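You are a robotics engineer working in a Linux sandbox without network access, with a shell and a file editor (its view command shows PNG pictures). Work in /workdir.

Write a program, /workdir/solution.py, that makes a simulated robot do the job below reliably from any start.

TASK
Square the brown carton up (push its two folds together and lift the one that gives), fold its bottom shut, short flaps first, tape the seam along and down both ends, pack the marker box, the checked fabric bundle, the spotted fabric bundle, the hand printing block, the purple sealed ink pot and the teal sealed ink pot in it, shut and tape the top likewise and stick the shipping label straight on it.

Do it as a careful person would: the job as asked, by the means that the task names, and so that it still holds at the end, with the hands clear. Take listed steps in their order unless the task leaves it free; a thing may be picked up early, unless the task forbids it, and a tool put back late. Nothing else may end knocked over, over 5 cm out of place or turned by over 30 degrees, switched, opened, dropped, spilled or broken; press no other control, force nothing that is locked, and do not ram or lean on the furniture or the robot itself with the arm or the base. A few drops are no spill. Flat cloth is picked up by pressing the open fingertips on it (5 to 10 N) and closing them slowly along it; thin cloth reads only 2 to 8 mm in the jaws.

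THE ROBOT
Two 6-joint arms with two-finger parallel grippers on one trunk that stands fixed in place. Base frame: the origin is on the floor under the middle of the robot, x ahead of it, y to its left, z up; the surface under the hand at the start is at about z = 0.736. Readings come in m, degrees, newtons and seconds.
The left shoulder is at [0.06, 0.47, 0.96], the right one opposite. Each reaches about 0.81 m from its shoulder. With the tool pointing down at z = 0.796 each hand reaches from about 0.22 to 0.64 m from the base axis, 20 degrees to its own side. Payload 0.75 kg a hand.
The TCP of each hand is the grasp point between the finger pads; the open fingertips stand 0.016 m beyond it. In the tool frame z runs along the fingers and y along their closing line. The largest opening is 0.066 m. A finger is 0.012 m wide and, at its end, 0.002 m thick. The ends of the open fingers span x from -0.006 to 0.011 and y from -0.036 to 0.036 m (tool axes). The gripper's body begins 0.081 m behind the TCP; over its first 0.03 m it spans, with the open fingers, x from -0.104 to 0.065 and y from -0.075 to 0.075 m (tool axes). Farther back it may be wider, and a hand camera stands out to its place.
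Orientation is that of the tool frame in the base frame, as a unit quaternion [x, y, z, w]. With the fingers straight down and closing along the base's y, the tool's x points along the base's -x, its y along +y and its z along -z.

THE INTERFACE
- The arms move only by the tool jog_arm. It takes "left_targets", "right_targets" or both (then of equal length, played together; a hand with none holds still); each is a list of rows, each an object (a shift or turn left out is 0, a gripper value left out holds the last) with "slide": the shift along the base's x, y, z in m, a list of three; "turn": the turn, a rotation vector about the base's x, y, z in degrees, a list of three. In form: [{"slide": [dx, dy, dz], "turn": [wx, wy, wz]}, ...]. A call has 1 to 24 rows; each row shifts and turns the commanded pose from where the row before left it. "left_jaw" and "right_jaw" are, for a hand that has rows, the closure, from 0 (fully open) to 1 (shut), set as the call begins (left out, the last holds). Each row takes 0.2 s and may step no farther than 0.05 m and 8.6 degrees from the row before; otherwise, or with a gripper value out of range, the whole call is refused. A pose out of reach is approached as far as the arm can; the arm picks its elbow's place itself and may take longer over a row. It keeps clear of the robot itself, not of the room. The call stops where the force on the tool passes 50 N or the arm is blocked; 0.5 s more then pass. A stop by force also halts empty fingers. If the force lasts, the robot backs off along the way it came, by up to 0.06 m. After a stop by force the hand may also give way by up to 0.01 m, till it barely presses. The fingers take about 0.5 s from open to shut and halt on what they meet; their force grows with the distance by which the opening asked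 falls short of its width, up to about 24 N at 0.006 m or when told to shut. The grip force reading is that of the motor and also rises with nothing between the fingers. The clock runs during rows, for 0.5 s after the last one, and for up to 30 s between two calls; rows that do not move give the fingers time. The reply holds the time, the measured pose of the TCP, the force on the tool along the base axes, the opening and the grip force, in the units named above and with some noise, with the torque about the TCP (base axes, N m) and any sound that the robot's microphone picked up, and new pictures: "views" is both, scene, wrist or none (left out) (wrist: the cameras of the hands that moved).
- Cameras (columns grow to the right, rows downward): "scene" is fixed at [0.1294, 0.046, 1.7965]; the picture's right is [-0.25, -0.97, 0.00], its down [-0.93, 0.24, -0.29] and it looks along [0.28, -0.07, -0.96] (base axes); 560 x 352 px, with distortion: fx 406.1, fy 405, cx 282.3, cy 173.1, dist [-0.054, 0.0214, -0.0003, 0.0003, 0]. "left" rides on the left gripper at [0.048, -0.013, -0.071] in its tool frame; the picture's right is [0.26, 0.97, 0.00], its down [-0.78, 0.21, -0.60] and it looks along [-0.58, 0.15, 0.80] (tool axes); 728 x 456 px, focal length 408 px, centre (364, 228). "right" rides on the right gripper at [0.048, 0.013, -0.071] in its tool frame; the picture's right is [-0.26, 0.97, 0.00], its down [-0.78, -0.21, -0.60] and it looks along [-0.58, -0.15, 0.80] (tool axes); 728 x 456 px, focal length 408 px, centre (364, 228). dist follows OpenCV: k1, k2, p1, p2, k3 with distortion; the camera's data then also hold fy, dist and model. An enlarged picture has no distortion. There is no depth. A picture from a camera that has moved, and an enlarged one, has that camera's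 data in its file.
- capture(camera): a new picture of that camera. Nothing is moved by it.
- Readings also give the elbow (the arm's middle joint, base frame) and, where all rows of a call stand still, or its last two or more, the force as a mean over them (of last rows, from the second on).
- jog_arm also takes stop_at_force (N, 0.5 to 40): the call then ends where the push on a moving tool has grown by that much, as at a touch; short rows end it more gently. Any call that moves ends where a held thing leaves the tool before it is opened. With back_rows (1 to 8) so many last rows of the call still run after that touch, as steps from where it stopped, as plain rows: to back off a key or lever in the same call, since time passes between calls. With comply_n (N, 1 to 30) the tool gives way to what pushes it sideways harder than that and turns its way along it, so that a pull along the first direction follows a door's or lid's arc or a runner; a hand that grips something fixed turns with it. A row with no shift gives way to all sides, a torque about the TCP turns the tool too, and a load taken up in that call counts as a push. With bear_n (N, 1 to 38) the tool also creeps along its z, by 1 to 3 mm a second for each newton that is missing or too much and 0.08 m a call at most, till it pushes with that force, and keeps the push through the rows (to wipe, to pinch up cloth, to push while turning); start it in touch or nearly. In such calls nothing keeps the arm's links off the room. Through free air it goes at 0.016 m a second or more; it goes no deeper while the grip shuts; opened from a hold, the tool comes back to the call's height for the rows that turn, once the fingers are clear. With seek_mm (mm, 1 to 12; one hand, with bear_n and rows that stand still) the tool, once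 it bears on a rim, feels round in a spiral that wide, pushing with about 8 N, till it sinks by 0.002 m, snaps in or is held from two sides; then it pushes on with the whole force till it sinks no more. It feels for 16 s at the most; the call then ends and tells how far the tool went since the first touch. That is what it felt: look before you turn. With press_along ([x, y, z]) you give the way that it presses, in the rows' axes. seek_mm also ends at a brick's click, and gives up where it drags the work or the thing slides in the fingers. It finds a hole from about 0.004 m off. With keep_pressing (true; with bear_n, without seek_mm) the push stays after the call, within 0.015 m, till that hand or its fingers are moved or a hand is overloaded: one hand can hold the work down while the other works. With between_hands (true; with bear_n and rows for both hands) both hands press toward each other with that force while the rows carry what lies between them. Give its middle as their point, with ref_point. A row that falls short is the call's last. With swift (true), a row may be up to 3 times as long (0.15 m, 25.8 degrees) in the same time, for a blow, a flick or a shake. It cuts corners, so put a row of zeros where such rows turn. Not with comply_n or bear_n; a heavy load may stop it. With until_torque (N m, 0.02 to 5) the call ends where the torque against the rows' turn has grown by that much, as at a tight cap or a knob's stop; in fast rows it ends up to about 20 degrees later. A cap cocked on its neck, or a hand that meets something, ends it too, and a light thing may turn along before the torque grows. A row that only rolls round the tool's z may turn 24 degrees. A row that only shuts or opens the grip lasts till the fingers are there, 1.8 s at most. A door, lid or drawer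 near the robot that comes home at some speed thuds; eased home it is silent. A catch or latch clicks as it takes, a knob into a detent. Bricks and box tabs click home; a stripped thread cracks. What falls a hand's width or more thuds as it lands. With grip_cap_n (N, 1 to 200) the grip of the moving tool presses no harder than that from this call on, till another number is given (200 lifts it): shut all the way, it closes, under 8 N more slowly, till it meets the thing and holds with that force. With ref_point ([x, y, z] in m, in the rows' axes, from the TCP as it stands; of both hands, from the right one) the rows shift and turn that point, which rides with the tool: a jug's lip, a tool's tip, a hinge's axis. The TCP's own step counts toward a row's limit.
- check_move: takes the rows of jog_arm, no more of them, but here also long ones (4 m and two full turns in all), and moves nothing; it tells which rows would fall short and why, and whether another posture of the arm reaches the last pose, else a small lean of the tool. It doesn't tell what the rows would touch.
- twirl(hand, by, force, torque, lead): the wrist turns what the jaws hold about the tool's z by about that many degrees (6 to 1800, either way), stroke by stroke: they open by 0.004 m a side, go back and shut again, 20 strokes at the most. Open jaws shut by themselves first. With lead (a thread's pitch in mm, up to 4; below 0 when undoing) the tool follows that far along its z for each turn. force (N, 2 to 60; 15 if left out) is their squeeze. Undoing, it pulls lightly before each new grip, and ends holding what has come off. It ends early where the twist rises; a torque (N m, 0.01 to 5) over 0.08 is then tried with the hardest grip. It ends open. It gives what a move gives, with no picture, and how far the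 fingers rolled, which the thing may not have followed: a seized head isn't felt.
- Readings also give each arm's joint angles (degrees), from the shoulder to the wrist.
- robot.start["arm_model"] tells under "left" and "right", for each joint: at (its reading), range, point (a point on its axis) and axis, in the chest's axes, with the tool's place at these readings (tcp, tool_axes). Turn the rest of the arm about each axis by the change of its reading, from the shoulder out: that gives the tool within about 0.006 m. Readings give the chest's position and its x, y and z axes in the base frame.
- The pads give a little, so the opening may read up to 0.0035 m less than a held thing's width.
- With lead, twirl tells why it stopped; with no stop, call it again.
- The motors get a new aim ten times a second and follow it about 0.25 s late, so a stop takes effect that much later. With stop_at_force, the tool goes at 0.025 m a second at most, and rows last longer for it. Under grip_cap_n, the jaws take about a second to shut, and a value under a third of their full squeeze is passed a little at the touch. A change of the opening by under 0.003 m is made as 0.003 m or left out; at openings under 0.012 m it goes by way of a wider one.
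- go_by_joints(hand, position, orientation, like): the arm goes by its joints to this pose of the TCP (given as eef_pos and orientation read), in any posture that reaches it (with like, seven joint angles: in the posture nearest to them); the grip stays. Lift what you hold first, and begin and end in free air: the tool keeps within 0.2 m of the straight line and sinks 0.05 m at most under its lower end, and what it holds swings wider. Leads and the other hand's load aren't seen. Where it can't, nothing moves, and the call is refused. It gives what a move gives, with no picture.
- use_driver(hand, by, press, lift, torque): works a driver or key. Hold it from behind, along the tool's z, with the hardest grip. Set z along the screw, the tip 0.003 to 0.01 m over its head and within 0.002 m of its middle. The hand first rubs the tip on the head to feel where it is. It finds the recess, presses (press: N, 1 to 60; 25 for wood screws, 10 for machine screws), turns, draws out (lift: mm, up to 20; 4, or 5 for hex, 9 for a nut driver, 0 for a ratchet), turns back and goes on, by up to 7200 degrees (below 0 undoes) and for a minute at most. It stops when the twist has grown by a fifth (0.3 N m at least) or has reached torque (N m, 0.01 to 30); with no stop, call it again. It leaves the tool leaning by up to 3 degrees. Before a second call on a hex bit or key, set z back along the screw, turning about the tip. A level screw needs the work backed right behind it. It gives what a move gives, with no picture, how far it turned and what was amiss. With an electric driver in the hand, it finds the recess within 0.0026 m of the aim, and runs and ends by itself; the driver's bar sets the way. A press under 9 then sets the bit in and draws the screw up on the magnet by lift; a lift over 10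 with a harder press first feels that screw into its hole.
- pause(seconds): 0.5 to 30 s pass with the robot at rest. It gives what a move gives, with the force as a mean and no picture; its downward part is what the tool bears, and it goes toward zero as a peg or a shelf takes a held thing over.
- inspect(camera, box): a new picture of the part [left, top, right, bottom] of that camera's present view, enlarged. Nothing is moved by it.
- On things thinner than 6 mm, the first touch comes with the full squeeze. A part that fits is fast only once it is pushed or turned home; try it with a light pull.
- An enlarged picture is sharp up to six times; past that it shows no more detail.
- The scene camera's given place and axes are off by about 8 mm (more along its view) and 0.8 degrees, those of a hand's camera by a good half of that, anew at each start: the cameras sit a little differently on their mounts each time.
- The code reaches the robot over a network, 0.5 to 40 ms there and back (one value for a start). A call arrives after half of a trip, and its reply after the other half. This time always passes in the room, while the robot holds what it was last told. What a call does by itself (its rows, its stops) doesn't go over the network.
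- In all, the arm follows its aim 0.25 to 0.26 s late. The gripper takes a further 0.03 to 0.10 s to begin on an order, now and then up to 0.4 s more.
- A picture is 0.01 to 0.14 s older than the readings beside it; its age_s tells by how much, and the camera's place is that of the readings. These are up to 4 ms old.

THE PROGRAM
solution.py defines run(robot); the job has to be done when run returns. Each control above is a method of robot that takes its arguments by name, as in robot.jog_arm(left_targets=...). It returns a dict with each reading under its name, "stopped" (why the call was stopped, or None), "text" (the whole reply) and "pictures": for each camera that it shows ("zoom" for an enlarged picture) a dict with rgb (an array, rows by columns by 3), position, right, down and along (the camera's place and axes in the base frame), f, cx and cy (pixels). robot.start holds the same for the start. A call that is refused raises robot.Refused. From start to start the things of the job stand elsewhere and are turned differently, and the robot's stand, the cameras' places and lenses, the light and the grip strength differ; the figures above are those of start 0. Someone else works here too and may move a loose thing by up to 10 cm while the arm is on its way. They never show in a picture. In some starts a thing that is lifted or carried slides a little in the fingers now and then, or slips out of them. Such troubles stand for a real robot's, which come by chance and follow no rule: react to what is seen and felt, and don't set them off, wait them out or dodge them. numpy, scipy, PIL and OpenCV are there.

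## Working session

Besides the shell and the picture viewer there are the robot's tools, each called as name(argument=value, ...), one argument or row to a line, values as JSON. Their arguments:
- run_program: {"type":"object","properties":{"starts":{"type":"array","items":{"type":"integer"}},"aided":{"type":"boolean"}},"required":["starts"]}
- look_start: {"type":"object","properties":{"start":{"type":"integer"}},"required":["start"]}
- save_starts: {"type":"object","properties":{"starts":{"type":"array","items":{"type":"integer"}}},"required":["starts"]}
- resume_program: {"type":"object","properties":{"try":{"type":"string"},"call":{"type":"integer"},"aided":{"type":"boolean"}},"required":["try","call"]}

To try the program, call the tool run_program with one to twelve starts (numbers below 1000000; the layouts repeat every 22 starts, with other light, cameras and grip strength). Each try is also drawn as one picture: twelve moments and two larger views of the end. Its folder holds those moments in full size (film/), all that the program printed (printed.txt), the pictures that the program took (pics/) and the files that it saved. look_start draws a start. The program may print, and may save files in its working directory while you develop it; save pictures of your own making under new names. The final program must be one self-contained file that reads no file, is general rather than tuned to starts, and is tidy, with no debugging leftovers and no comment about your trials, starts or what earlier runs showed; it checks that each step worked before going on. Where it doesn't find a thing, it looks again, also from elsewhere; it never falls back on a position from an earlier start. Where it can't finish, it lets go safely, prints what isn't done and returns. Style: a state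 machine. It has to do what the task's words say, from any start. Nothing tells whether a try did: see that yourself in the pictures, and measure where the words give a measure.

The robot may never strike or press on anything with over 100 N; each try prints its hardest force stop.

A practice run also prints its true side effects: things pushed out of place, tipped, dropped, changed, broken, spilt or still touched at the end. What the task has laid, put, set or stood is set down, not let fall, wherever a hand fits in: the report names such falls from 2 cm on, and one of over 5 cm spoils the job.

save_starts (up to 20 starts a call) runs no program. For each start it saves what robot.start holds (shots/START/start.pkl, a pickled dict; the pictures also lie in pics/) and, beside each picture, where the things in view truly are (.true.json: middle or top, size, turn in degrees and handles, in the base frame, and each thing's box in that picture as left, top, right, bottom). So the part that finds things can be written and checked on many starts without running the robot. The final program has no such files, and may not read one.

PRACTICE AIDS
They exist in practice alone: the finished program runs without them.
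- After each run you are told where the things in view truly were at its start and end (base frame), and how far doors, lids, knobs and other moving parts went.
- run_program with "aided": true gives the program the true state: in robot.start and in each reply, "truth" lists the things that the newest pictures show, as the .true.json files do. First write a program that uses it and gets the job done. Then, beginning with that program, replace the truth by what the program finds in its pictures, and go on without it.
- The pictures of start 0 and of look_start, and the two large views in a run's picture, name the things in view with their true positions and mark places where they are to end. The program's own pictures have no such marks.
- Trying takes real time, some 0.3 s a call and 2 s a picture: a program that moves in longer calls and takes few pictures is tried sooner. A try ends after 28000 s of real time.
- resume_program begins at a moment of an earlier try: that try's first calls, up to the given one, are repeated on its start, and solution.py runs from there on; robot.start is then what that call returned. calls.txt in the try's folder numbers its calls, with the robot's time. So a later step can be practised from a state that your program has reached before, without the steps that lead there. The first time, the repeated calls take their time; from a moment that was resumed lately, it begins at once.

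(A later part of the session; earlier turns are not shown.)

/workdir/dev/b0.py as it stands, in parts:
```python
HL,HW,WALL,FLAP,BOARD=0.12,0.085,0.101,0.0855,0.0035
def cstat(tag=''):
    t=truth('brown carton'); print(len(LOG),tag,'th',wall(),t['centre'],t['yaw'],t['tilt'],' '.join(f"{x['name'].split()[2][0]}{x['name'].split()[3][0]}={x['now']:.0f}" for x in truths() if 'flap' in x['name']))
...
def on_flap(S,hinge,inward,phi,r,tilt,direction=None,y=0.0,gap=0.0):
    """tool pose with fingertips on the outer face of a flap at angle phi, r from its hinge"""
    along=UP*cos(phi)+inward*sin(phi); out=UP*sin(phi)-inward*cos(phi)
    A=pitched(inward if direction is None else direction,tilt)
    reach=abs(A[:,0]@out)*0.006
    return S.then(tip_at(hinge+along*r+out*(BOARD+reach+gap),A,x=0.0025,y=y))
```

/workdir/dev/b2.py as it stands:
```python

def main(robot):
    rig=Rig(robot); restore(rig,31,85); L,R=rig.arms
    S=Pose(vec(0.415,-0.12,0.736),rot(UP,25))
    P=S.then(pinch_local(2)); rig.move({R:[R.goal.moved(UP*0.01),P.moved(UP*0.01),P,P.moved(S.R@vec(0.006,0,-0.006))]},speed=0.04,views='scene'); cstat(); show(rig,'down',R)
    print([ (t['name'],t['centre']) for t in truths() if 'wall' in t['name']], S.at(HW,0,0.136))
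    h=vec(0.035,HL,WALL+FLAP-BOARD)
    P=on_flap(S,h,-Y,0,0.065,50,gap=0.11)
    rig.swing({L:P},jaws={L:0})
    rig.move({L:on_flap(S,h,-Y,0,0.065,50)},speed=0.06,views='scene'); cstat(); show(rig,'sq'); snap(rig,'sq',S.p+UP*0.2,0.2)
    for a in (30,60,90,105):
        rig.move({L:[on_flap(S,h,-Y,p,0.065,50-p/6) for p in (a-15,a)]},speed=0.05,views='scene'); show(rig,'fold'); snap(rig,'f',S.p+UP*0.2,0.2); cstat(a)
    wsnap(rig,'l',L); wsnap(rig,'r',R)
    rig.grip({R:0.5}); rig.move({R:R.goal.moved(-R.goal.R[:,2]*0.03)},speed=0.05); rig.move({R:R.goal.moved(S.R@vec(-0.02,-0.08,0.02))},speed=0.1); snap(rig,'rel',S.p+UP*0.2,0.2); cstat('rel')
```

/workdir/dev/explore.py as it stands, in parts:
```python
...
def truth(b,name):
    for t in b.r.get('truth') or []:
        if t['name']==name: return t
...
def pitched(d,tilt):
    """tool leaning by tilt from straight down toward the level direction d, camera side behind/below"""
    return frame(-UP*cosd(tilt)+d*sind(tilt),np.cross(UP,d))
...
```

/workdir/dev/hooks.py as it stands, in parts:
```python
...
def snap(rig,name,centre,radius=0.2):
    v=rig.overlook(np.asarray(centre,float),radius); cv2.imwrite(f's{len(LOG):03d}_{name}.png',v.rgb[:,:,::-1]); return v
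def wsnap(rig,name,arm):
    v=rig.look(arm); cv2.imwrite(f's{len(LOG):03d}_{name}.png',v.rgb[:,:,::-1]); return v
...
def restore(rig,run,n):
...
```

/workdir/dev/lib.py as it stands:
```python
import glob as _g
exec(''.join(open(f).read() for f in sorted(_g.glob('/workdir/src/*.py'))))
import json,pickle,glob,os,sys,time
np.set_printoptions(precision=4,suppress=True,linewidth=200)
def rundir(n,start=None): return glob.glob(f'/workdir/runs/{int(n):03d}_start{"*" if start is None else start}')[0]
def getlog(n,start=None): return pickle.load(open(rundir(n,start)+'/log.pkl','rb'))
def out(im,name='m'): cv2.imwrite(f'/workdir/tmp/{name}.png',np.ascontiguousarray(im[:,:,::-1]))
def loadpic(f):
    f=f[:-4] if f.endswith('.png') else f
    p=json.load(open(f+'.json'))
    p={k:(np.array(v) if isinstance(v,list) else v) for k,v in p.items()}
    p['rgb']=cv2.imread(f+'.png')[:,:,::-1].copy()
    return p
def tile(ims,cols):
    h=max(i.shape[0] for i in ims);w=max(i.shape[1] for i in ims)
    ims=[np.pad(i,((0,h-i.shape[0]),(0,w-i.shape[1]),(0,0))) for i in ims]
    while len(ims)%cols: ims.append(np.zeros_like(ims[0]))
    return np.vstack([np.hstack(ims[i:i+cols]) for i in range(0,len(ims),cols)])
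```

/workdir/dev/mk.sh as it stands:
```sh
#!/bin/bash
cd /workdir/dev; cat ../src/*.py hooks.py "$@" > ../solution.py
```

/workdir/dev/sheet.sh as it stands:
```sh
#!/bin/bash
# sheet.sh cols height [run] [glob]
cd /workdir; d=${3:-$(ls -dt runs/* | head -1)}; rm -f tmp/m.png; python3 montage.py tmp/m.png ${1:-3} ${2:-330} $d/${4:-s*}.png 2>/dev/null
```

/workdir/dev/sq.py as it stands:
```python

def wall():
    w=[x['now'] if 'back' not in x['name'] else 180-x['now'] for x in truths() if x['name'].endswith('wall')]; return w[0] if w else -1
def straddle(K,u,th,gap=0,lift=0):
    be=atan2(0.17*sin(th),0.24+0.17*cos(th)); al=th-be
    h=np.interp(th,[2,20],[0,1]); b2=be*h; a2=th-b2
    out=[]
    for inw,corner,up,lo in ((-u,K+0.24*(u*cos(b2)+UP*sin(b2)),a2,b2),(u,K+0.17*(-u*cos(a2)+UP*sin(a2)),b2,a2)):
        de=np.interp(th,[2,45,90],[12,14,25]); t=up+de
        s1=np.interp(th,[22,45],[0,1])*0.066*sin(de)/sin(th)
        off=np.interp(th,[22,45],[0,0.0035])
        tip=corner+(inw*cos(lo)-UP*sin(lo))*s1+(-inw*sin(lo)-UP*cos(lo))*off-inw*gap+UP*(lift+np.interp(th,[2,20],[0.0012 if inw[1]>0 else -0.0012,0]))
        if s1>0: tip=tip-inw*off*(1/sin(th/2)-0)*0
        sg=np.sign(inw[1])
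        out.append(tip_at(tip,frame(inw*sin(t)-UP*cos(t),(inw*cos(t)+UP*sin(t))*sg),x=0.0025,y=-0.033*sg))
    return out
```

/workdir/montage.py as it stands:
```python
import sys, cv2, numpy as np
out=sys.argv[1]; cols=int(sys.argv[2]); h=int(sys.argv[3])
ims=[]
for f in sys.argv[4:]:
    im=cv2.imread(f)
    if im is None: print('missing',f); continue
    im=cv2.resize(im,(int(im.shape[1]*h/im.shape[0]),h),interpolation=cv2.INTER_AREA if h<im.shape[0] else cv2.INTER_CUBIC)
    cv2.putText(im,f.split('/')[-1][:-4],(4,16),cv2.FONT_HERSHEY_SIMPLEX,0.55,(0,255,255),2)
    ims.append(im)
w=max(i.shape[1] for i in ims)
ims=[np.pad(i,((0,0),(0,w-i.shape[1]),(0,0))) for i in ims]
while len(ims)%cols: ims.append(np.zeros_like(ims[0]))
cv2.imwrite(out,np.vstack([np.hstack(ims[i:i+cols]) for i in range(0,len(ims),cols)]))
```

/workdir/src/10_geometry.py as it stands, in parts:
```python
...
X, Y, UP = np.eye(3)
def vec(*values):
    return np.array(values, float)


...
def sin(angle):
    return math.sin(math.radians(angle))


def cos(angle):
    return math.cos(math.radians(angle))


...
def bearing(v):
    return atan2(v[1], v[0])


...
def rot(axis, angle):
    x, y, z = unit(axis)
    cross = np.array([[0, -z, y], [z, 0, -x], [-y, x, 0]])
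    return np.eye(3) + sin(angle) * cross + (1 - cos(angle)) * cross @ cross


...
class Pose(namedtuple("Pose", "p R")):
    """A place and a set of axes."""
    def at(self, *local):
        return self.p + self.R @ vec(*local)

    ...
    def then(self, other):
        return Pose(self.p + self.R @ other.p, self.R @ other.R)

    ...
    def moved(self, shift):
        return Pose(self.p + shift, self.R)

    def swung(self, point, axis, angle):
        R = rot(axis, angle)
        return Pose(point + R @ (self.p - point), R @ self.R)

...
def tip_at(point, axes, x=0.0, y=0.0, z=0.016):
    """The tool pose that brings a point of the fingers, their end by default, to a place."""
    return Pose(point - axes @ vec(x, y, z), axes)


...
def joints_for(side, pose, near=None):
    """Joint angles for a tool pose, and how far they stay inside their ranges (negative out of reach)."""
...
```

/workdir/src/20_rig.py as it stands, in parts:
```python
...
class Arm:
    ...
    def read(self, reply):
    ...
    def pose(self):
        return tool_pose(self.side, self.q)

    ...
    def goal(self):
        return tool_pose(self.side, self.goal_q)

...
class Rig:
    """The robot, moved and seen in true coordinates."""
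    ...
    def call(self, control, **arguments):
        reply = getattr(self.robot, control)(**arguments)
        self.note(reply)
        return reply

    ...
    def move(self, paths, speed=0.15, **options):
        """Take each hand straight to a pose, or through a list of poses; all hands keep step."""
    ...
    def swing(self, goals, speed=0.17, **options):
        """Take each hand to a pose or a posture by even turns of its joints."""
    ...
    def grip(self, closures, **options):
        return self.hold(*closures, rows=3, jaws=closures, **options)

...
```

View /workdir/tmp/m.png

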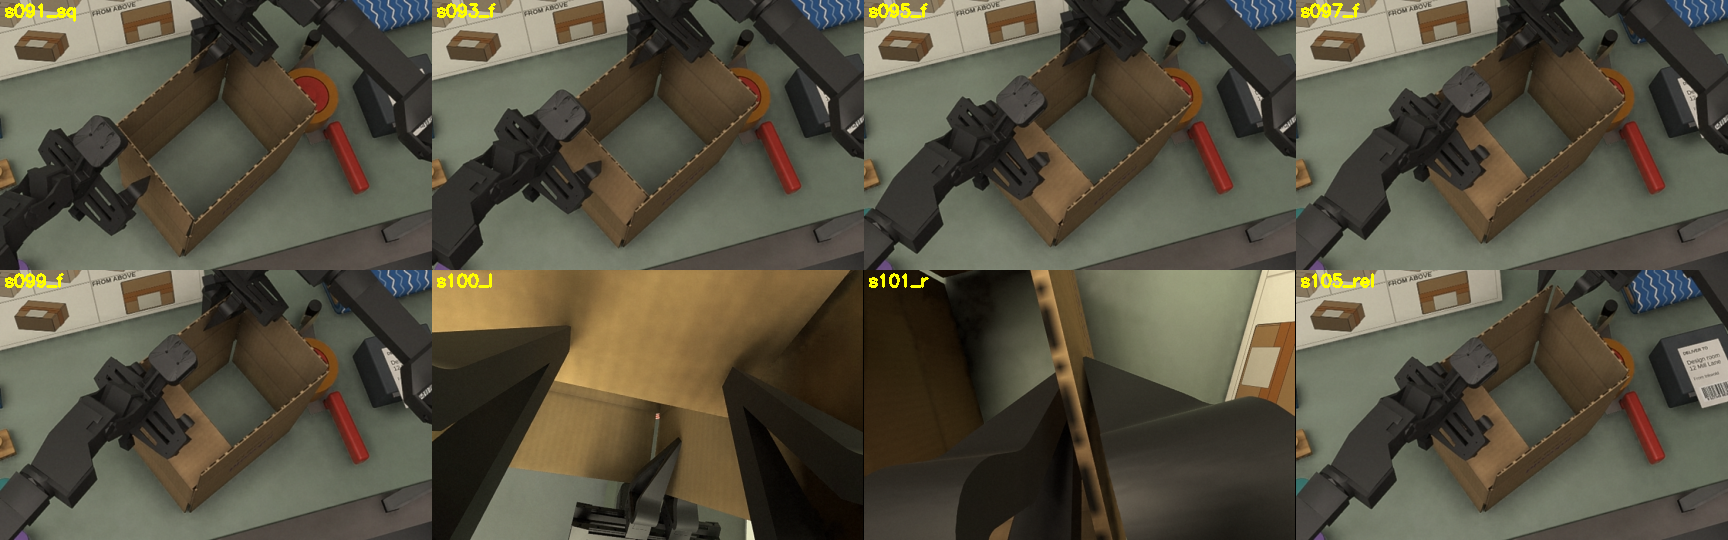

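```bash
cd /workdir/dev; sed -i 's/h=vec(0.035,/h=vec(0.005,/' b2.py; ./mk.sh sq.py b0.py b2.py
```

```text
(no output)
```

resume_program(
  try="031_start0",
  call=85,
  aided=true,
)

```text
start 0: the program ran to its end; ended at 138 s after 20 calls; force stops 0; side effects: kit carton back bottom is still touched; picture: runs/034_start0/film.png
truly, at the start (base frame, m): brown carton middle [0.433, 0.046, 0.738], turned -90.0 degrees; marker box middle [0.609, 0.271, 0.746], turned -94.0 degrees; brown carton inside top [0.388, 0.047, 0.824], turned -90.0 degrees; checked fabric bundle middle [0.354, 0.337, 0.752], turned -85.0 degrees; spotted fabric bundle middle [0.499, 0.336, 0.752], turned -85.0 degrees; hand printing block middle [0.509, 0.236, 0.757], turned -82.0 degrees; sealed ink pot middle [0.329, 0.237, 0.756], turned -70.0 degrees; sealed ink pot middle [0.419, 0.237, 0.756], turned -70.0 degrees; shipping label middle [0.425, -0.494, 0.811], turned -90.0 degrees; brown carton back bottom flap middle [0.338, -0.123, 0.747], turned to 0.0 degrees (shut 90.0, open 0.0); brown carton front bottom flap middle [0.339, 0.047, 0.738], turned to 0.0 degrees (shut 90.0, open 0.0); brown carton left bottom flap middle [0.343, 0.082, 0.744], turned to 0.0 degrees (shut 90.0, open 0.0); brown carton back wall middle [0.432, -0.123, 0.747], turned to 178.0 degrees (shut 90.0, open 0.0); tissue paper pack middle [0.555, 0.531, 0.751], turned -88.0 degrees; brown carton left wall middle [0.433, 0.082, 0.744], turned to 2.0 degrees (shut 90.0, open 0.0); brown carton back top flap middle [0.526, -0.124, 0.747], turned to 0.0 degrees (shut 90.0, open 0.0)
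truly, at the end (base frame, m): brown carton middle [0.371, -0.217, 0.872], turned -58.0 degrees; marker box middle [0.609, 0.271, 0.746], turned -94.0 degrees; brown carton inside top [0.444, -0.17, 0.917], turned -58.0 degrees; checked fabric bundle middle [0.354, 0.337, 0.752], turned -85.0 degrees; spotted fabric bundle middle [0.499, 0.336, 0.752], turned -85.0 degrees; hand printing block middle [0.509, 0.236, 0.757], turned -82.0 degrees; sealed ink pot middle [0.419, 0.237, 0.756], turned -70.0 degrees; shipping label middle [0.425, -0.494, 0.811], turned -90.0 degrees; brown carton left bottom flap middle [0.393, -0.104, 0.962], turned to 6.3 degrees (shut 90.0, open 0.0); brown carton back bottom flap middle [0.542, -0.19, 0.966], turned to 0.6 degrees (shut 90.0, open 0.0); brown carton left wall middle [0.392, -0.1, 0.872], turned to 66.2 degrees (shut 90.0, open 0.0); brown carton right bottom flap middle [0.52, -0.306, 0.962], turned to 0.9 degrees (shut 90.0, open 0.0); brown carton left top flap middle [0.392, -0.099, 0.782], turned to -1.3 degrees (shut 90.0, open 0.0); brown carton back wall middle [0.542, -0.189, 0.872], turned to 113.8 degrees (shut 90.0, open 0.0); brown carton front bottom flap middle [0.37, -0.217, 0.966], turned to -0.4 degrees (shut 90.0, open 0.0); brown carton right wall middle [0.521, -0.306, 0.872], turned to 66.2 degrees (shut 90.0, open 0.0)
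truly, parts that move: brown carton back bottom flap turns from 90 (shut) to 0 (open) degrees: 0 at the start, -5.6 to 1.9 on the way, 0.6 at the end; brown carton front bottom flap turns from 90 (shut) to 0 (open) degrees: 0 at the start, -0.4 to 0 on the way, -0.4 at the end; brown carton left bottom flap turns from 90 (shut) to 0 (open) degrees: 0 at the start, 0 to 20.2 on the way, 6.3 at the end; brown carton back wall turns from 90 (shut) to 0 (open) degrees: 178 at the start, 68.9 to 178 on the way, 113.8 at the end; brown carton left wall turns from 90 (shut) to 0 (open) degrees: 2 at the start, 2 to 111.1 on the way, 66.2 at the end; brown carton back top flap turns from 90 (shut) to 0 (open) degrees: 0 at the start, -0.3 to 2.2 on the way, 2.2 at the end; brown carton right bottom flap turns from 90 (shut) to 0 (open) degrees: -0.6 at the start, -0.6 to 0.9 on the way, 0.9 at the end; brown carton right wall turns from 90 (shut) to 0 (open) degrees: 46.2 at the start, 45.9 to 111.1 on the way, 66.2 at the end
88  th 50.400000000000006 [0.332, -0.042, 0.872] -64.0 89 bb=2 rb=-1 bt=-0 rt=-1 fb=0
 88 down r [ 0.517 -0.126  0.975] e [-1.9  1.5  0.4] [ 0.1 -0.3  1. ] F [-18.  -8.  -2.] op 2.6
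[('brown carton back wall', [0.501, -0.079, 0.873]), ('brown carton right wall', [0.469, -0.17, 0.873])] [ 0.492  -0.0841  0.872 ]
90  th 86.9 [0.341, -0.152, 0.872] -63.0 90 lb=4 bb=2 rb=-1 fb=-0
 90 sq l [0.363 0.007 0.997] e [ 1.6 -0.3  0.9] [ 0.1 -0.2  0.2] F [-8. 11. -1.] op 65.5
 90 sq r [ 0.516 -0.126  0.974] e [-2.1  1.1 -0.9] [ 0.  -0.1  1.3] F [-18. -10.  -2.] op 2.6
 92 fold l [ 0.378 -0.024  0.992] e [1.8 2.4 1. ] [-0.   0.4  0.6] F [-11.  17.  -1.] op 65.3
 92 fold r [ 0.524 -0.136  0.974] e [ 5.8 -9.  -1. ] [-0.2 -0.2 -0.2] F [-15. -11.  -1.] op 2.7
93 30 th 96.5 [0.361, -0.185, 0.872] -64.0 90 lb=15 bb=0 rb=-1 fb=-0
 94 fold l [ 0.386 -0.049  0.976] e [-1.8  1.1  7. ] [-0.9  0.2  0.6] F [-16.  24.   4.] op 64.9
 94 fold r [ 0.534 -0.15   0.974] e [ 15.8 -23.2  -1. ] [-0.7 -0.1 -2.5] F [-10. -13.   0.] op 3.2
95 60 th 105.1 [0.381, -0.216, 0.872] -66.0 90 lb=20 bb=-3 rb=-1 fb=-0
 96 fold l [ 0.384 -0.065  0.948] e [-9.7 -3.3  7.2] [-0.6  1.   0.2] F [-19.  26.   7.] op 64.4
 96 fold r [ 0.542 -0.163  0.974] e [ 23.7 -35.9  -1.1] [-1.1  0.5 -5.1] F [ -7. -12.   0.] op 3.7
97 90 th 110.3 [0.395, -0.234, 0.872] -68.0 90 lb=20 bb=-5 rb=-1 lt=-1 fb=-0
 98 fold l [ 0.38  -0.067  0.934] e [-13.  -5.   9.] [-0.9  1.2  0.4] F [-20.  27.   8.] op 64.4
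 98 fold r [ 0.544 -0.165  0.974] e [ 25.2 -37.8  -1.1] [-1.1  0.4 -5.5] F [ -5. -14.   0.] op 3.9
99 105 th 111.1 [0.397, -0.236, 0.872] -69.0 90 bb=-6 lb=20 rb=-1 lt=-1 fb=-0
105 rel th 66.2 [0.371, -0.217, 0.872] -58.0 90 lb=6 bb=1 rb=1 lt=-1 fb=-0
```

```bash
cd /workdir; dev/sheet.sh 4 270
```

```text
(no output)
```

View /workdir/tmp/m.png

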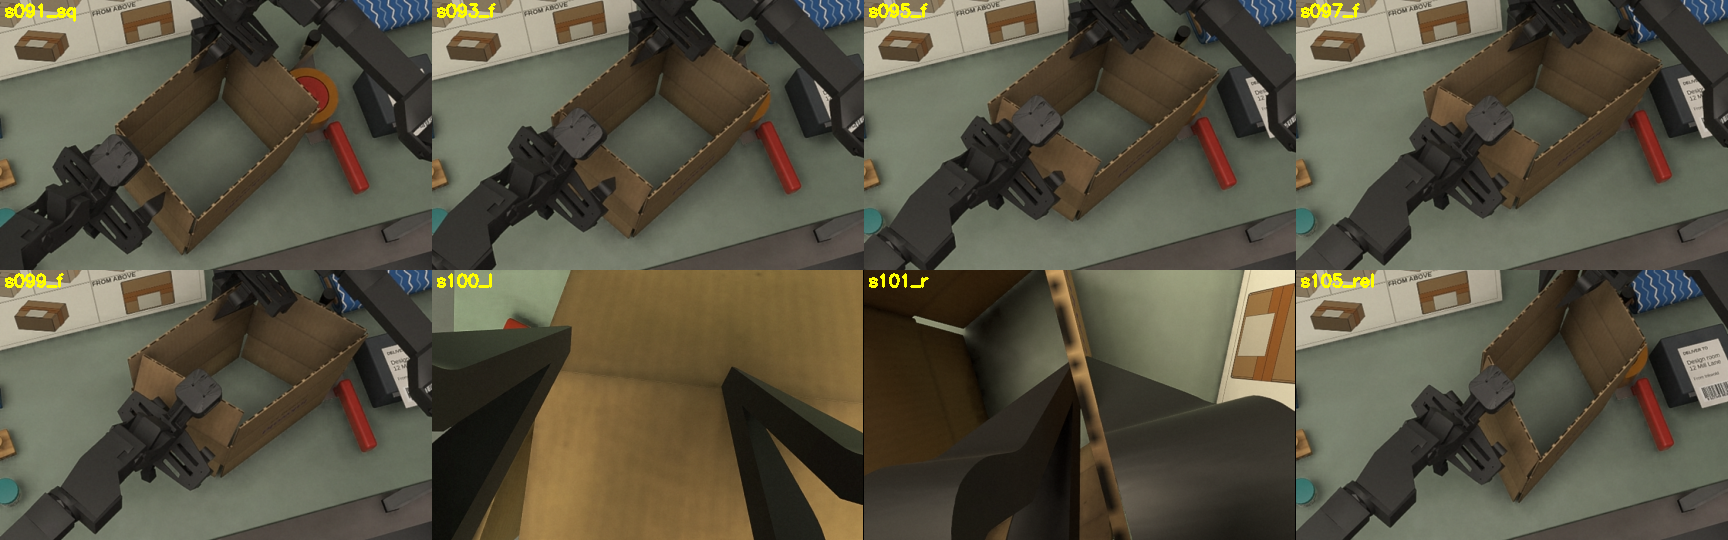

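```bash
cd /workdir/dev; cat >> b0.py <<'EOF'
def fork(S,hinge,inward,phi,r,A,gap=0.0,opening=0.066):
    """tool (axes A in the box frame, closing line along inward) whose outer fingertip lies on the flap"""
    along=UP*cos(phi)+inward*sin(phi); out=UP*sin(phi)-inward*cos(phi)
    reach=abs(A[:,0]@out)*0.006+abs(A[:,1]@out)*0.0012
    return S.then(tip_at(hinge+along*r+out*(BOARD+reach+gap),A,x=0.0025,y=-np.sign(A[:,1]@inward)*(opening/2+0.0012)))
def true_tube(table):
    c=truth('brown carton'); th=wall(); R=rot(UP,c['yaw']+90)
    p=np.array(c['centre'])+R@vec(BOARD/2+HW*sin(th),-HW*cos(th),0); p[2]=table
    return Pose(p,R),th
def end_frames(S,th):
    """frames in which the left and the right wall stand as in a square box"""
    R=S.R@rot(UP,th-90)
    return [Pose(S.at(0,s*HL,0)-R@vec(0,s*HL,0),R) for s in (1,-1)]
EOF
cat > b3.py <<'EOF'

def main(robot):
    rig=Rig(robot); restore(rig,34,91); L,R=rig.arms; table=0.736; H=WALL+FLAP
    S=Pose(vec(0.415,-0.12,table),rot(UP,25))
    def see(tag,name=None):
        snap(rig,name or str(tag),S.p+UP*0.2,0.2); cstat(tag); print('    e',*[np.round(S.R.T@(a.pose.p-a.goal.p)*1000) for a in rig.arms])
    d=S.R@vec(0,0.03,0); rig.move({L:L.goal.moved(d),R:R.goal.moved(d)},speed=0.05); S=S.moved(d)
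    P=L.goal; rig.move({L:[P.swung(S.at(HW,HL,0),UP,a) for a in (15,30)]},speed=0.06); rig.call('pause',seconds=3); see('over')
    rig.move({L:P.moved(S.R@vec(0,0.06,0))},speed=0.06)
    rig.grip({R:0.4}); rig.move({R:R.goal.moved(-R.goal.R[:,2]*0.065)},speed=0.08)
    see('free'); S,th=true_tube(table)
    hl=vec(0,HL,H-BOARD); hr=vec(0.043,-HL,H-BOARD); A=pitched(X,0)
    def both(th,phi,gap=0):
        a,b=end_frames(S,th)
        return {L:on_flap(a,hl,-Y,phi,0.058,48,gap=gap),R:fork(b,hr,Y,phi,0.072,A,gap=gap)}
    P=both(th,0,0.02); rig.move({R:[R.goal.moved(S.R@vec(-0.03,-0.05,0)),P[R].moved(UP*0.03),P[R]]},jaws={R:0}); rig.move(P)
    rig.move(both(th,6),speed=0.04); see('touch')
    rig.move(both(90,12),speed=0.04); see('square')
    for a in (30,60,95):
        P=[both(90,p) for p in (a-15,a)]; rig.move({k:[p[k] for p in P] for k in rig.arms},speed=0.05); see(a)
    G=S.then(tip_at(vec(0.043,0,H-0.012),A,x=0.0025)); rig.move({R:G},speed=0.03)
    rig.move({L:L.goal.moved(S.R@vec(0,0.1,0.05))},speed=0.08); see('gap'); wsnap(rig,'l',L); wsnap(rig,'r',R)
    print(S.p,bearing(S.R[:,0]))
EOF
./mk.sh sq.py b0.py b3.py
```

```text
(no output)
```

resume_program(
  try="034_start0",
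  call=91,
  aided=true,
)

```text
start 0: the program crashed; ended at 143 s after 10 calls; force stops 0; side effects: none; picture: runs/035_start0/film.png
truly, at the start (base frame, m): brown carton middle [0.433, 0.046, 0.738], turned -90.0 degrees; marker box middle [0.609, 0.271, 0.746], turned -94.0 degrees; brown carton inside top [0.388, 0.047, 0.824], turned -90.0 degrees; checked fabric bundle middle [0.354, 0.337, 0.752], turned -85.0 degrees; spotted fabric bundle middle [0.499, 0.336, 0.752], turned -85.0 degrees; hand printing block middle [0.509, 0.236, 0.757], turned -82.0 degrees; sealed ink pot middle [0.329, 0.237, 0.756], turned -70.0 degrees; sealed ink pot middle [0.419, 0.237, 0.756], turned -70.0 degrees; shipping label middle [0.425, -0.494, 0.811], turned -90.0 degrees; brown carton back bottom flap middle [0.338, -0.123, 0.747], turned to 0.0 degrees (shut 90.0, open 0.0); brown carton front bottom flap middle [0.339, 0.047, 0.738], turned to 0.0 degrees (shut 90.0, open 0.0); brown carton left bottom flap middle [0.343, 0.082, 0.744], turned to 0.0 degrees (shut 90.0, open 0.0); brown carton back wall middle [0.432, -0.123, 0.747], turned to 178.0 degrees (shut 90.0, open 0.0); tissue paper pack middle [0.555, 0.531, 0.751], turned -88.0 degrees; brown carton left wall middle [0.433, 0.082, 0.744], turned to 2.0 degrees (shut 90.0, open 0.0); brown carton back top flap middle [0.526, -0.124, 0.747], turned to 0.0 degrees (shut 90.0, open 0.0)
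truly, at the end (base frame, m): brown carton middle [0.328, -0.118, 0.872], turned -63.0 degrees; marker box middle [0.609, 0.271, 0.746], turned -94.0 degrees; brown carton inside top [0.406, -0.079, 0.917], turned -63.0 degrees; checked fabric bundle middle [0.354, 0.337, 0.752], turned -85.0 degrees; spotted fabric bundle middle [0.499, 0.336, 0.752], turned -85.0 degrees; hand printing block middle [0.509, 0.236, 0.757], turned -82.0 degrees; sealed ink pot middle [0.329, 0.237, 0.756], turned -70.0 degrees; sealed ink pot middle [0.419, 0.237, 0.756], turned -70.0 degrees; shipping label middle [0.425, -0.494, 0.811], turned -90.0 degrees; brown carton left bottom flap middle [0.355, 0.022, 0.962], turned to 1.5 degrees (shut 90.0, open 0.0); brown carton back bottom flap middle [0.489, -0.055, 0.966], turned to 0.7 degrees (shut 90.0, open 0.0); brown carton right bottom flap middle [0.463, -0.196, 0.962], turned to -0.6 degrees (shut 90.0, open 0.0); brown carton left wall middle [0.355, 0.023, 0.872], turned to 84.7 degrees (shut 90.0, open 0.0); brown carton back wall middle [0.49, -0.054, 0.872], turned to 95.3 degrees (shut 90.0, open 0.0); brown carton right wall middle [0.463, -0.195, 0.872], turned to 84.7 degrees (shut 90.0, open 0.0); brown carton front bottom flap middle [0.328, -0.118, 0.966], turned to -0.0 degrees (shut 90.0, open 0.0)
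truly, parts that move: brown carton back bottom flap turns from 90 (shut) to 0 (open) degrees: 0 at the start, -0.2 to 2 on the way, 0.7 at the end; brown carton front bottom flap turns from 90 (shut) to 0 (open) degrees: 0 at the start, 0 to 0 on the way, -0 at the end; brown carton left bottom flap turns from 90 (shut) to 0 (open) degrees: 0 at the start, 0 to 4.7 on the way, 1.5 at the end; brown carton back wall turns from 90 (shut) to 0 (open) degrees: 178 at the start, 66.3 to 178 on the way, 95.3 at the end; brown carton left wall turns from 90 (shut) to 0 (open) degrees: 2 at the start, 2 to 113.7 on the way, 84.7 at the end; brown carton back top flap turns from 90 (shut) to 0 (open) degrees: 0 at the start, -0.3 to 0 on the way, -0.3 at the end; brown carton right bottom flap turns from 90 (shut) to 0 (open) degrees: -0.6 at the start, -0.6 to -0.6 on the way, -0.6 at the end; brown carton right wall turns from 90 (shut) to 0 (open) degrees: 46.2 at the start, 45.9 to 113.7 on the way, 84.7 at the end
97 over th 113.7 [0.377, -0.187, 0.872] -63.0 90 lb=5 bb=0 rb=-1 fb=-0
    e [-5. -1. -1.] [ 1. -0. -1.]
101 free th 84.7 [0.328, -0.118, 0.872] -63.0 90 lb=2 bb=1 rb=-1 fb=-0
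    e [-0. -1. -0.] [-1.  5. -5.]
Traceback (most recent call last):
  File "solution.py", line 624, in run
    try: main(robot)
         ~~~~^^^^^^^
  File "solution.py", line 700, in main
    P=both(th,0,0.02); rig.move({R:[R.goal.moved(S.R@vec(-0.03,-0.05,0)),P[R].moved(UP*0.03),P[R]]},jaws={R:0}); rig.move(P)
                       ~~~~~~~~^^^^^^^^^^^^^^^^^^^^^^^^^^^^^^^^^^^^^^^^^^^^^^^^^^^^^^^^^^^^^^^^^^^^^^^^^^^^^^^^
  File "solution.py", line 362, in move
    raise Trouble(f"the {arm.name} hand cannot reach {np.round(path[leg].p, 2)}")
<run_path>.Trouble: the right hand cannot reach [ 0.5  -0.17  1.04]
```

```bash
cd /workdir; dev/sheet.sh 4 270
```

```text
(no output)
```

View /workdir/tmp/m.png

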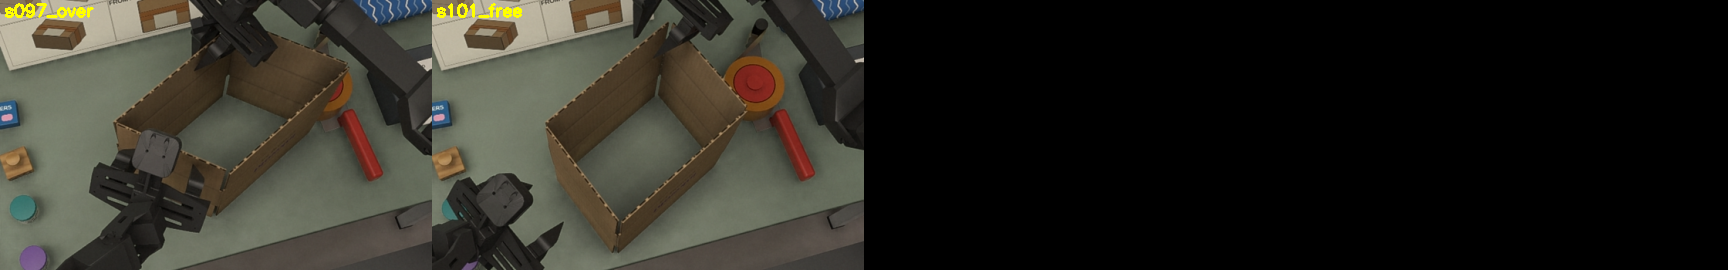

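```bash
cd /workdir/dev; python3 - <<'EOF'
s=open('b3.py').read()
s=s.replace("0.072,A,gap=gap)","0.072,rot(X,np.interp(phi,[20,90],[35,0]))@A,gap=gap)").replace("[R.goal.moved(S.R@vec(-0.03,-0.05,0)),P[R].moved(UP*0.03),P[R]]","[R.goal.moved(S.R@vec(-0.03,-0.06,0)),P[R].moved(UP*0.03),P[R]]")
open('b3.py','w').write(s)
EOF
./mk.sh sq.py b0.py b3.py
```

```text
(no output)
```

resume_program(
  try="034_start0",
  call=91,
  aided=true,
)

```text
start 0: the program crashed; ended at 143 s after 10 calls; force stops 0; side effects: none; picture: runs/036_start0/film.png
truly, at the start (base frame, m): brown carton middle [0.433, 0.046, 0.738], turned -90.0 degrees; marker box middle [0.609, 0.271, 0.746], turned -94.0 degrees; brown carton inside top [0.388, 0.047, 0.824], turned -90.0 degrees; checked fabric bundle middle [0.354, 0.337, 0.752], turned -85.0 degrees; spotted fabric bundle middle [0.499, 0.336, 0.752], turned -85.0 degrees; hand printing block middle [0.509, 0.236, 0.757], turned -82.0 degrees; sealed ink pot middle [0.329, 0.237, 0.756], turned -70.0 degrees; sealed ink pot middle [0.419, 0.237, 0.756], turned -70.0 degrees; shipping label middle [0.425, -0.494, 0.811], turned -90.0 degrees; brown carton back bottom flap middle [0.338, -0.123, 0.747], turned to 0.0 degrees (shut 90.0, open 0.0); brown carton front bottom flap middle [0.339, 0.047, 0.738], turned to 0.0 degrees (shut 90.0, open 0.0); brown carton left bottom flap middle [0.343, 0.082, 0.744], turned to 0.0 degrees (shut 90.0, open 0.0); brown carton back wall middle [0.432, -0.123, 0.747], turned to 178.0 degrees (shut 90.0, open 0.0); tissue paper pack middle [0.555, 0.531, 0.751], turned -88.0 degrees; brown carton left wall middle [0.433, 0.082, 0.744], turned to 2.0 degrees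 (shut 90.0, open 0.0); brown carton back top flap middle [0.526, -0.124, 0.747], turned to 0.0 degrees (shut 90.0, open 0.0)
truly, at the end (base frame, m): brown carton middle [0.361, -0.17, 0.872], turned -54.0 degrees; marker box middle [0.609, 0.271, 0.746], turned -94.0 degrees; brown carton inside top [0.431, -0.119, 0.917], turned -54.0 degrees; checked fabric bundle middle [0.354, 0.337, 0.752], turned -85.0 degrees; spotted fabric bundle middle [0.499, 0.336, 0.752], turned -85.0 degrees; hand printing block middle [0.509, 0.236, 0.757], turned -82.0 degrees; sealed ink pot middle [0.329, 0.237, 0.756], turned -70.0 degrees; sealed ink pot middle [0.419, 0.237, 0.756], turned -70.0 degrees; shipping label middle [0.425, -0.494, 0.811], turned -90.0 degrees; brown carton back bottom flap middle [0.516, -0.092, 0.966], turned to 0.6 degrees (shut 90.0, open 0.0); brown carton right bottom flap middle [0.51, -0.23, 0.962], turned to -0.6 degrees (shut 90.0, open 0.0); brown carton left bottom flap middle [0.368, -0.033, 0.962], turned to 1.3 degrees (shut 90.0, open 0.0); brown carton back wall middle [0.516, -0.092, 0.872], turned to 99.5 degrees (shut 90.0, open 0.0); brown carton front bottom flap middle [0.361, -0.17, 0.966], turned to -0.0 degrees (shut 90.0, open 0.0); brown carton left wall middle [0.368, -0.032, 0.872], turned to 80.5 degrees (shut 90.0, open 0.0); brown carton right wall middle [0.51, -0.229, 0.872], turned to 80.5 degrees (shut 90.0, open 0.0)
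truly, parts that move: brown carton back bottom flap turns from 90 (shut) to 0 (open) degrees: 0 at the start, 0 to 1.9 on the way, 0.6 at the end; brown carton front bottom flap turns from 90 (shut) to 0 (open) degrees: 0 at the start, 0 to 0 on the way, -0 at the end; brown carton left bottom flap turns from 90 (shut) to 0 (open) degrees: 0 at the start, 0 to 4.9 on the way, 1.3 at the end; brown carton back wall turns from 90 (shut) to 0 (open) degrees: 178 at the start, 66.5 to 178 on the way, 99.5 at the end; brown carton left wall turns from 90 (shut) to 0 (open) degrees: 2 at the start, 2 to 113.5 on the way, 80.5 at the end; brown carton back top flap turns from 90 (shut) to 0 (open) degrees: 0 at the start, -0.3 to 0.5 on the way, -0.3 at the end; brown carton right bottom flap turns from 90 (shut) to 0 (open) degrees: -0.6 at the start, -0.6 to -0.6 on the way, -0.6 at the end; brown carton right wall turns from 90 (shut) to 0 (open) degrees: 86.9 at the start, 80.5 to 113.5 on the way, 80.5 at the end
97 over th 113.5 [0.377, -0.188, 0.872] -63.0 90 lb=5 bb=-0 rb=-1 fb=-0
    e [-4. -1. -1.] [ 1. -1. -1.]
101 free th 80.5 [0.361, -0.17, 0.872] -54.0 90 bb=1 rb=-1 lb=1 fb=-0
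    e [-0. -1.  0.] [-2.  4. -6.]
Traceback (most recent call last):
  File "solution.py", line 624, in run
    try: main(robot)
         ~~~~^^^^^^^
  File "solution.py", line 700, in main
    P=both(th,0,0.02); rig.move({R:[R.goal.moved(S.R@vec(-0.03,-0.06,0)),P[R].moved(UP*0.03),P[R]]},jaws={R:0}); rig.move(P)
                       ~~~~~~~~^^^^^^^^^^^^^^^^^^^^^^^^^^^^^^^^^^^^^^^^^^^^^^^^^^^^^^^^^^^^^^^^^^^^^^^^^^^^^^^^
  File "solution.py", line 362, in move
    raise Trouble(f"the {arm.name} hand cannot reach {np.round(path[leg].p, 2)}")
<run_path>.Trouble: the right hand cannot reach [ 0.55 -0.21  1.05]
```

```bash
cd /workdir; dev/sheet.sh 4 270
```

```text
(no output)
```

View /workdir/tmp/m.png

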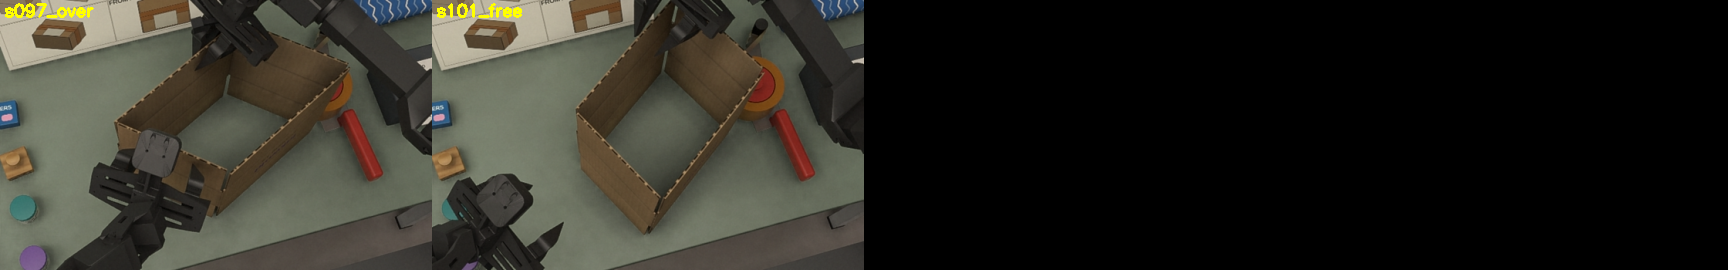

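```bash
cd /workdir/dev; cat > t2.py <<'EOF'
exec(open('/workdir/dev/lib.py').read())
for n in (35,36):
  L=getlog(n)
  for e in L[96:]:
    t=[t for t in e['r'].get('truth') or [] if t['name']=='brown carton']
    print(e['name'],e['r'].get('clock'),{k:(len(v) if isinstance(v,list) else v) for k,v in e['kw'].items()},e['r'].get('right_opening'),e['r'].get('right_eef_pos'),e['r'].get('right_joint angles'),t and (t[0]['centre'],t[0]['yaw']))
EOF
python3 t2.py
```

```text
inspect None {'camera': 'scene', 'box': 4} None None None ([0.377, -0.187, 0.872], -63.0)
jog_arm 140.4 {'left_targets': 11} 0.0027 [0.5108, -0.0963, 0.9781] [29.6, 46.0, 0.0, 39.7, 31.0, 87.9, 95.6] ([0.328, -0.118, 0.872], -63.0)
jog_arm 141.7 {'right_targets': 3, 'right_jaw': 0.4} 0.0398 [0.5075, -0.0923, 0.9778] [30.0, 46.0, 0.0, 39.7, 31.1, 87.9, 95.3] ([0.328, -0.118, 0.872], -63.0)
jog_arm 143.2 {'right_targets': 5} 0.0398 [0.5176, -0.1226, 1.0306] [26.8, 50.7, 0.0, 20.4, 32.4, 102.8, 100.4] ([0.328, -0.118, 0.872], -63.0)
inspect None {'camera': 'scene', 'box': 4} None None None ([0.328, -0.118, 0.872], -63.0)
inspect None {'camera': 'scene', 'box': 4} None None None ([0.377, -0.188, 0.872], -63.0)
jog_arm 140.4 {'left_targets': 11} 0.0027 [0.5107, -0.0973, 0.9782] [29.5, 46.3, 0.0, 39.2, 31.0, 88.5, 95.6] ([0.377, -0.187, 0.872], -63.0)
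jog_arm 141.7 {'right_targets': 3, 'right_jaw': 0.4} 0.0398 [0.5074, -0.0921, 0.9778] [30.1, 46.3, 0.0, 39.1, 31.0, 88.4, 95.6] ([0.362, -0.17, 0.872], -54.0)
jog_arm 143.4 {'right_targets': 5} 0.0398 [0.5177, -0.1234, 1.0293] [26.6, 51.8, 0.0, 18.6, 32.7, 103.9, 100.6] ([0.361, -0.17, 0.872], -54.0)
inspect None {'camera': 'scene', 'box': 4} None None None ([0.361, -0.17, 0.872], -54.0)
```

```bash
cd /workdir/dev; python3 - <<'EOF'
s=open('b3.py').read()
a=s.index("    d=S.R@vec(0,0.03,0)"); b=s.index("    see('free')")
s=s[:a]+s[b:]
s=s.replace("restore(rig,34,91)","restore(rig,35,101)").replace("rig.move({R:[R.goal.moved(S.R@vec(-0.03,-0.06,0)),P[R].moved(UP*0.03),P[R]]},jaws={R:0})","rig.move({R:R.goal.moved(S.R@vec(-0.06,-0.03,0.01))},jaws={R:0}); rig.swing({R:P[R].moved(S.R@vec(-0.04,0,0.03))}); rig.move({R:P[R]})")
open('b4.py','w').write(s)
EOF
./mk.sh sq.py b0.py b4.py
cat > t2.py <<'EOF'
exec(open('/workdir/dev/lib.py').read()); exec(open('/workdir/dev/b0.py').read())
S=Pose(vec(0.409,-0.086,0.736),rot(UP,27)); H=WALL+FLAP; hr=vec(0.043,-HL,H-BOARD); A=pitched(X,0)
for phi,gap in ((0,0.02),(20,0),(45,0),(70,0),(90,0)):
    P=fork(S,hr,Y,phi,0.072,rot(X,np.interp(phi,[20,90],[35,0]))@A,gap=gap); print(joints_for(-1,P),joints_for(-1,P.moved(S.R@vec(-0.04,0,0.03)))[1])
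EOF
python3 t2.py
```

```text
(array([20.9257, 39.0232, 44.85  , 35.2179, 98.498 , -1.4467]), 25.767882033214672) 28.886518545316406
(array([25.7791, 37.9914, 47.2476, 35.1205, 94.5982,  1.7369]), 29.55224908504428) 32.79078569147852
(array([33.5417, 39.1071, 45.1277, 22.3744, 92.8332,  8.2411]), 26.19319945790921) 35.253615713810944
(array([40.3862, 42.4045, 42.9279,  9.7335, 92.2965, 13.9789]), 22.91731558648724) 36.568315613824424
(array([44.7496, 46.0454, 41.4391,  0.    , 92.5155, 17.7496]), 20.82201648174231) 35.488482694015104
```

resume_program(
  try="035_start0",
  call=101,
  aided=true,
)

```text
start 0: the program ran to its end; ended at 166 s after 22 calls; force stops 1, the hardest at 50 N; side effects: kit carton left top is still touched; kit carton left bottom is still touched; kit carton back bottom is still touched; picture: runs/037_start0/film.png
truly, at the start (base frame, m): brown carton middle [0.433, 0.046, 0.738], turned -90.0 degrees; marker box middle [0.609, 0.271, 0.746], turned -94.0 degrees; brown carton inside top [0.388, 0.047, 0.824], turned -90.0 degrees; checked fabric bundle middle [0.354, 0.337, 0.752], turned -85.0 degrees; spotted fabric bundle middle [0.499, 0.336, 0.752], turned -85.0 degrees; hand printing block middle [0.509, 0.236, 0.757], turned -82.0 degrees; sealed ink pot middle [0.329, 0.237, 0.756], turned -70.0 degrees; sealed ink pot middle [0.419, 0.237, 0.756], turned -70.0 degrees; shipping label middle [0.425, -0.494, 0.811], turned -90.0 degrees; brown carton back bottom flap middle [0.338, -0.123, 0.747], turned to 0.0 degrees (shut 90.0, open 0.0); brown carton front bottom flap middle [0.339, 0.047, 0.738], turned to 0.0 degrees (shut 90.0, open 0.0); brown carton left bottom flap middle [0.343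, 0.082, 0.744], turned to 0.0 degrees (shut 90.0, open 0.0); brown carton back wall middle [0.432, -0.123, 0.747], turned to 178.0 degrees (shut 90.0, open 0.0); tissue paper pack middle [0.555, 0.531, 0.751], turned -88.0 degrees; brown carton left wall middle [0.433, 0.082, 0.744], turned to 2.0 degrees (shut 90.0, open 0.0); brown carton back top flap middle [0.526, -0.124, 0.747], turned to 0.0 degrees (shut 90.0, open 0.0)
truly, at the end (base frame, m): brown carton middle [0.296, -0.086, 0.885], turned -18.0 degrees; marker box middle [0.609, 0.271, 0.746], turned -94.0 degrees; brown carton inside top [0.327, -0.015, 0.945], turned -18.0 degrees; checked fabric bundle middle [0.354, 0.337, 0.752], turned -85.0 degrees; spotted fabric bundle middle [0.499, 0.336, 0.752], turned -85.0 degrees; hand printing block middle [0.509, 0.236, 0.757], turned -82.0 degrees; sealed ink pot middle [0.329, 0.237, 0.756], turned -70.0 degrees; sealed ink pot middle [0.419, 0.237, 0.756], turned -70.0 degrees; shipping label middle [0.425, -0.494, 0.811], turned -90.0 degrees; brown carton right bottom flap middle [0.457, -0.067, 0.969], turned to 8.2 degrees (shut 90.0, open 0.0); brown carton back bottom flap middle [0.398, 0.055, 1.003], turned to -21.4 degrees (shut 90.0, open 0.0); brown carton right wall middle [0.456, -0.05, 0.881], turned to 77.2 degrees (shut 90.0, open 0.0); brown carton back wall middle [0.386, 0.06, 0.912], turned to 102.8 degrees (shut 90.0, open 0.0); brown carton left bottom flap middle [0.23, 0.006, 1.004], turned to -4.9 degrees (shut 90.0, open 0.0); brown carton right top flap middle [0.45, -0.03, 0.794], turned to -1.3 degrees (shut 90.0, open 0.0); brown carton left wall middle [0.226, 0.024, 0.916], turned to 77.2 degrees (shut 90.0, open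 0.0)
truly, parts that move: brown carton back bottom flap turns from 90 (shut) to 0 (open) degrees: 0 at the start, -27.6 to 2 on the way, -21.4 at the end; brown carton front bottom flap turns from 90 (shut) to 0 (open) degrees: 0 at the start, -5 to 0 on the way, -1.3 at the end; brown carton left bottom flap turns from 90 (shut) to 0 (open) degrees: 0 at the start, -4.9 to 10.7 on the way, -4.9 at the end; brown carton back wall turns from 90 (shut) to 0 (open) degrees: 178 at the start, 66.3 to 178 on the way, 102.8 at the end; brown carton left wall turns from 90 (shut) to 0 (open) degrees: 2 at the start, 2 to 113.7 on the way, 77.2 at the end; brown carton back top flap turns from 90 (shut) to 0 (open) degrees: 0 at the start, -0.3 to 0.8 on the way, 0.5 at the end; brown carton right bottom flap turns from 90 (shut) to 0 (open) degrees: -0.6 at the start, -0.6 to 21.8 on the way, 8.2 at the end; brown carton right wall turns from 90 (shut) to 0 (open) degrees: 86.9 at the start, 48.3 to 113.7 on the way, 77.2 at the end
104 free th 84.7 [0.328, -0.118, 0.872] -63.0 90 lb=2 bb=1 rb=-1 fb=-0
    e [-0. -1.  0.] [-1.  5. -3.]
110 touch th 77.5 [0.315, -0.126, 0.872] -55.0 90 lb=4 rb=4 bb=1 fb=-0
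    e [2. 0. 1.] [ 1. -1. -1.]
112 square th 65.3 [0.289, -0.152, 0.872] -37.0 90 rb=4 bb=1 lb=4 fb=-0
    e [-1. -1.  2.] [ 1.  1. -2.]
114 30 th 54.3 [0.279, -0.148, 0.872] -30.0 90 rb=8 bb=-3 lb=5 fb=-1
    e [-4.  0.  1.] [ 4. -9. -4.]
116 60 th 51.599999999999994 [0.28, -0.147, 0.872] -28.0 90 rb=11 bb=-13 lb=11 fb=-5
    e [ 4. -2.  6.] [ 13. -34.  29.]
117 STOPPED stopped in row 8 (right hand): the force on the tool passed its limit at 50 N (the readings are from after the stop); the commanded pose is now the me
118 95 th 51.599999999999994 [0.28, -0.148, 0.872] -28.0 90 bb=-27 rb=18 lb=7 fb=-3
    e [0. 0. 0.] [0. 0. 0.]
121 gap th 77.1 [0.296, -0.086, 0.885] -18.0 79 rb=8 bb=-21 lb=-5 rt=-1
    e [-2. -2. 11.] [ 2.  2. 17.]
[ 0.4085 -0.0858  0.736 ] 26.999999999999996
```

```bash
cd /workdir; dev/sheet.sh 4 270
```

```text
(no output)
```

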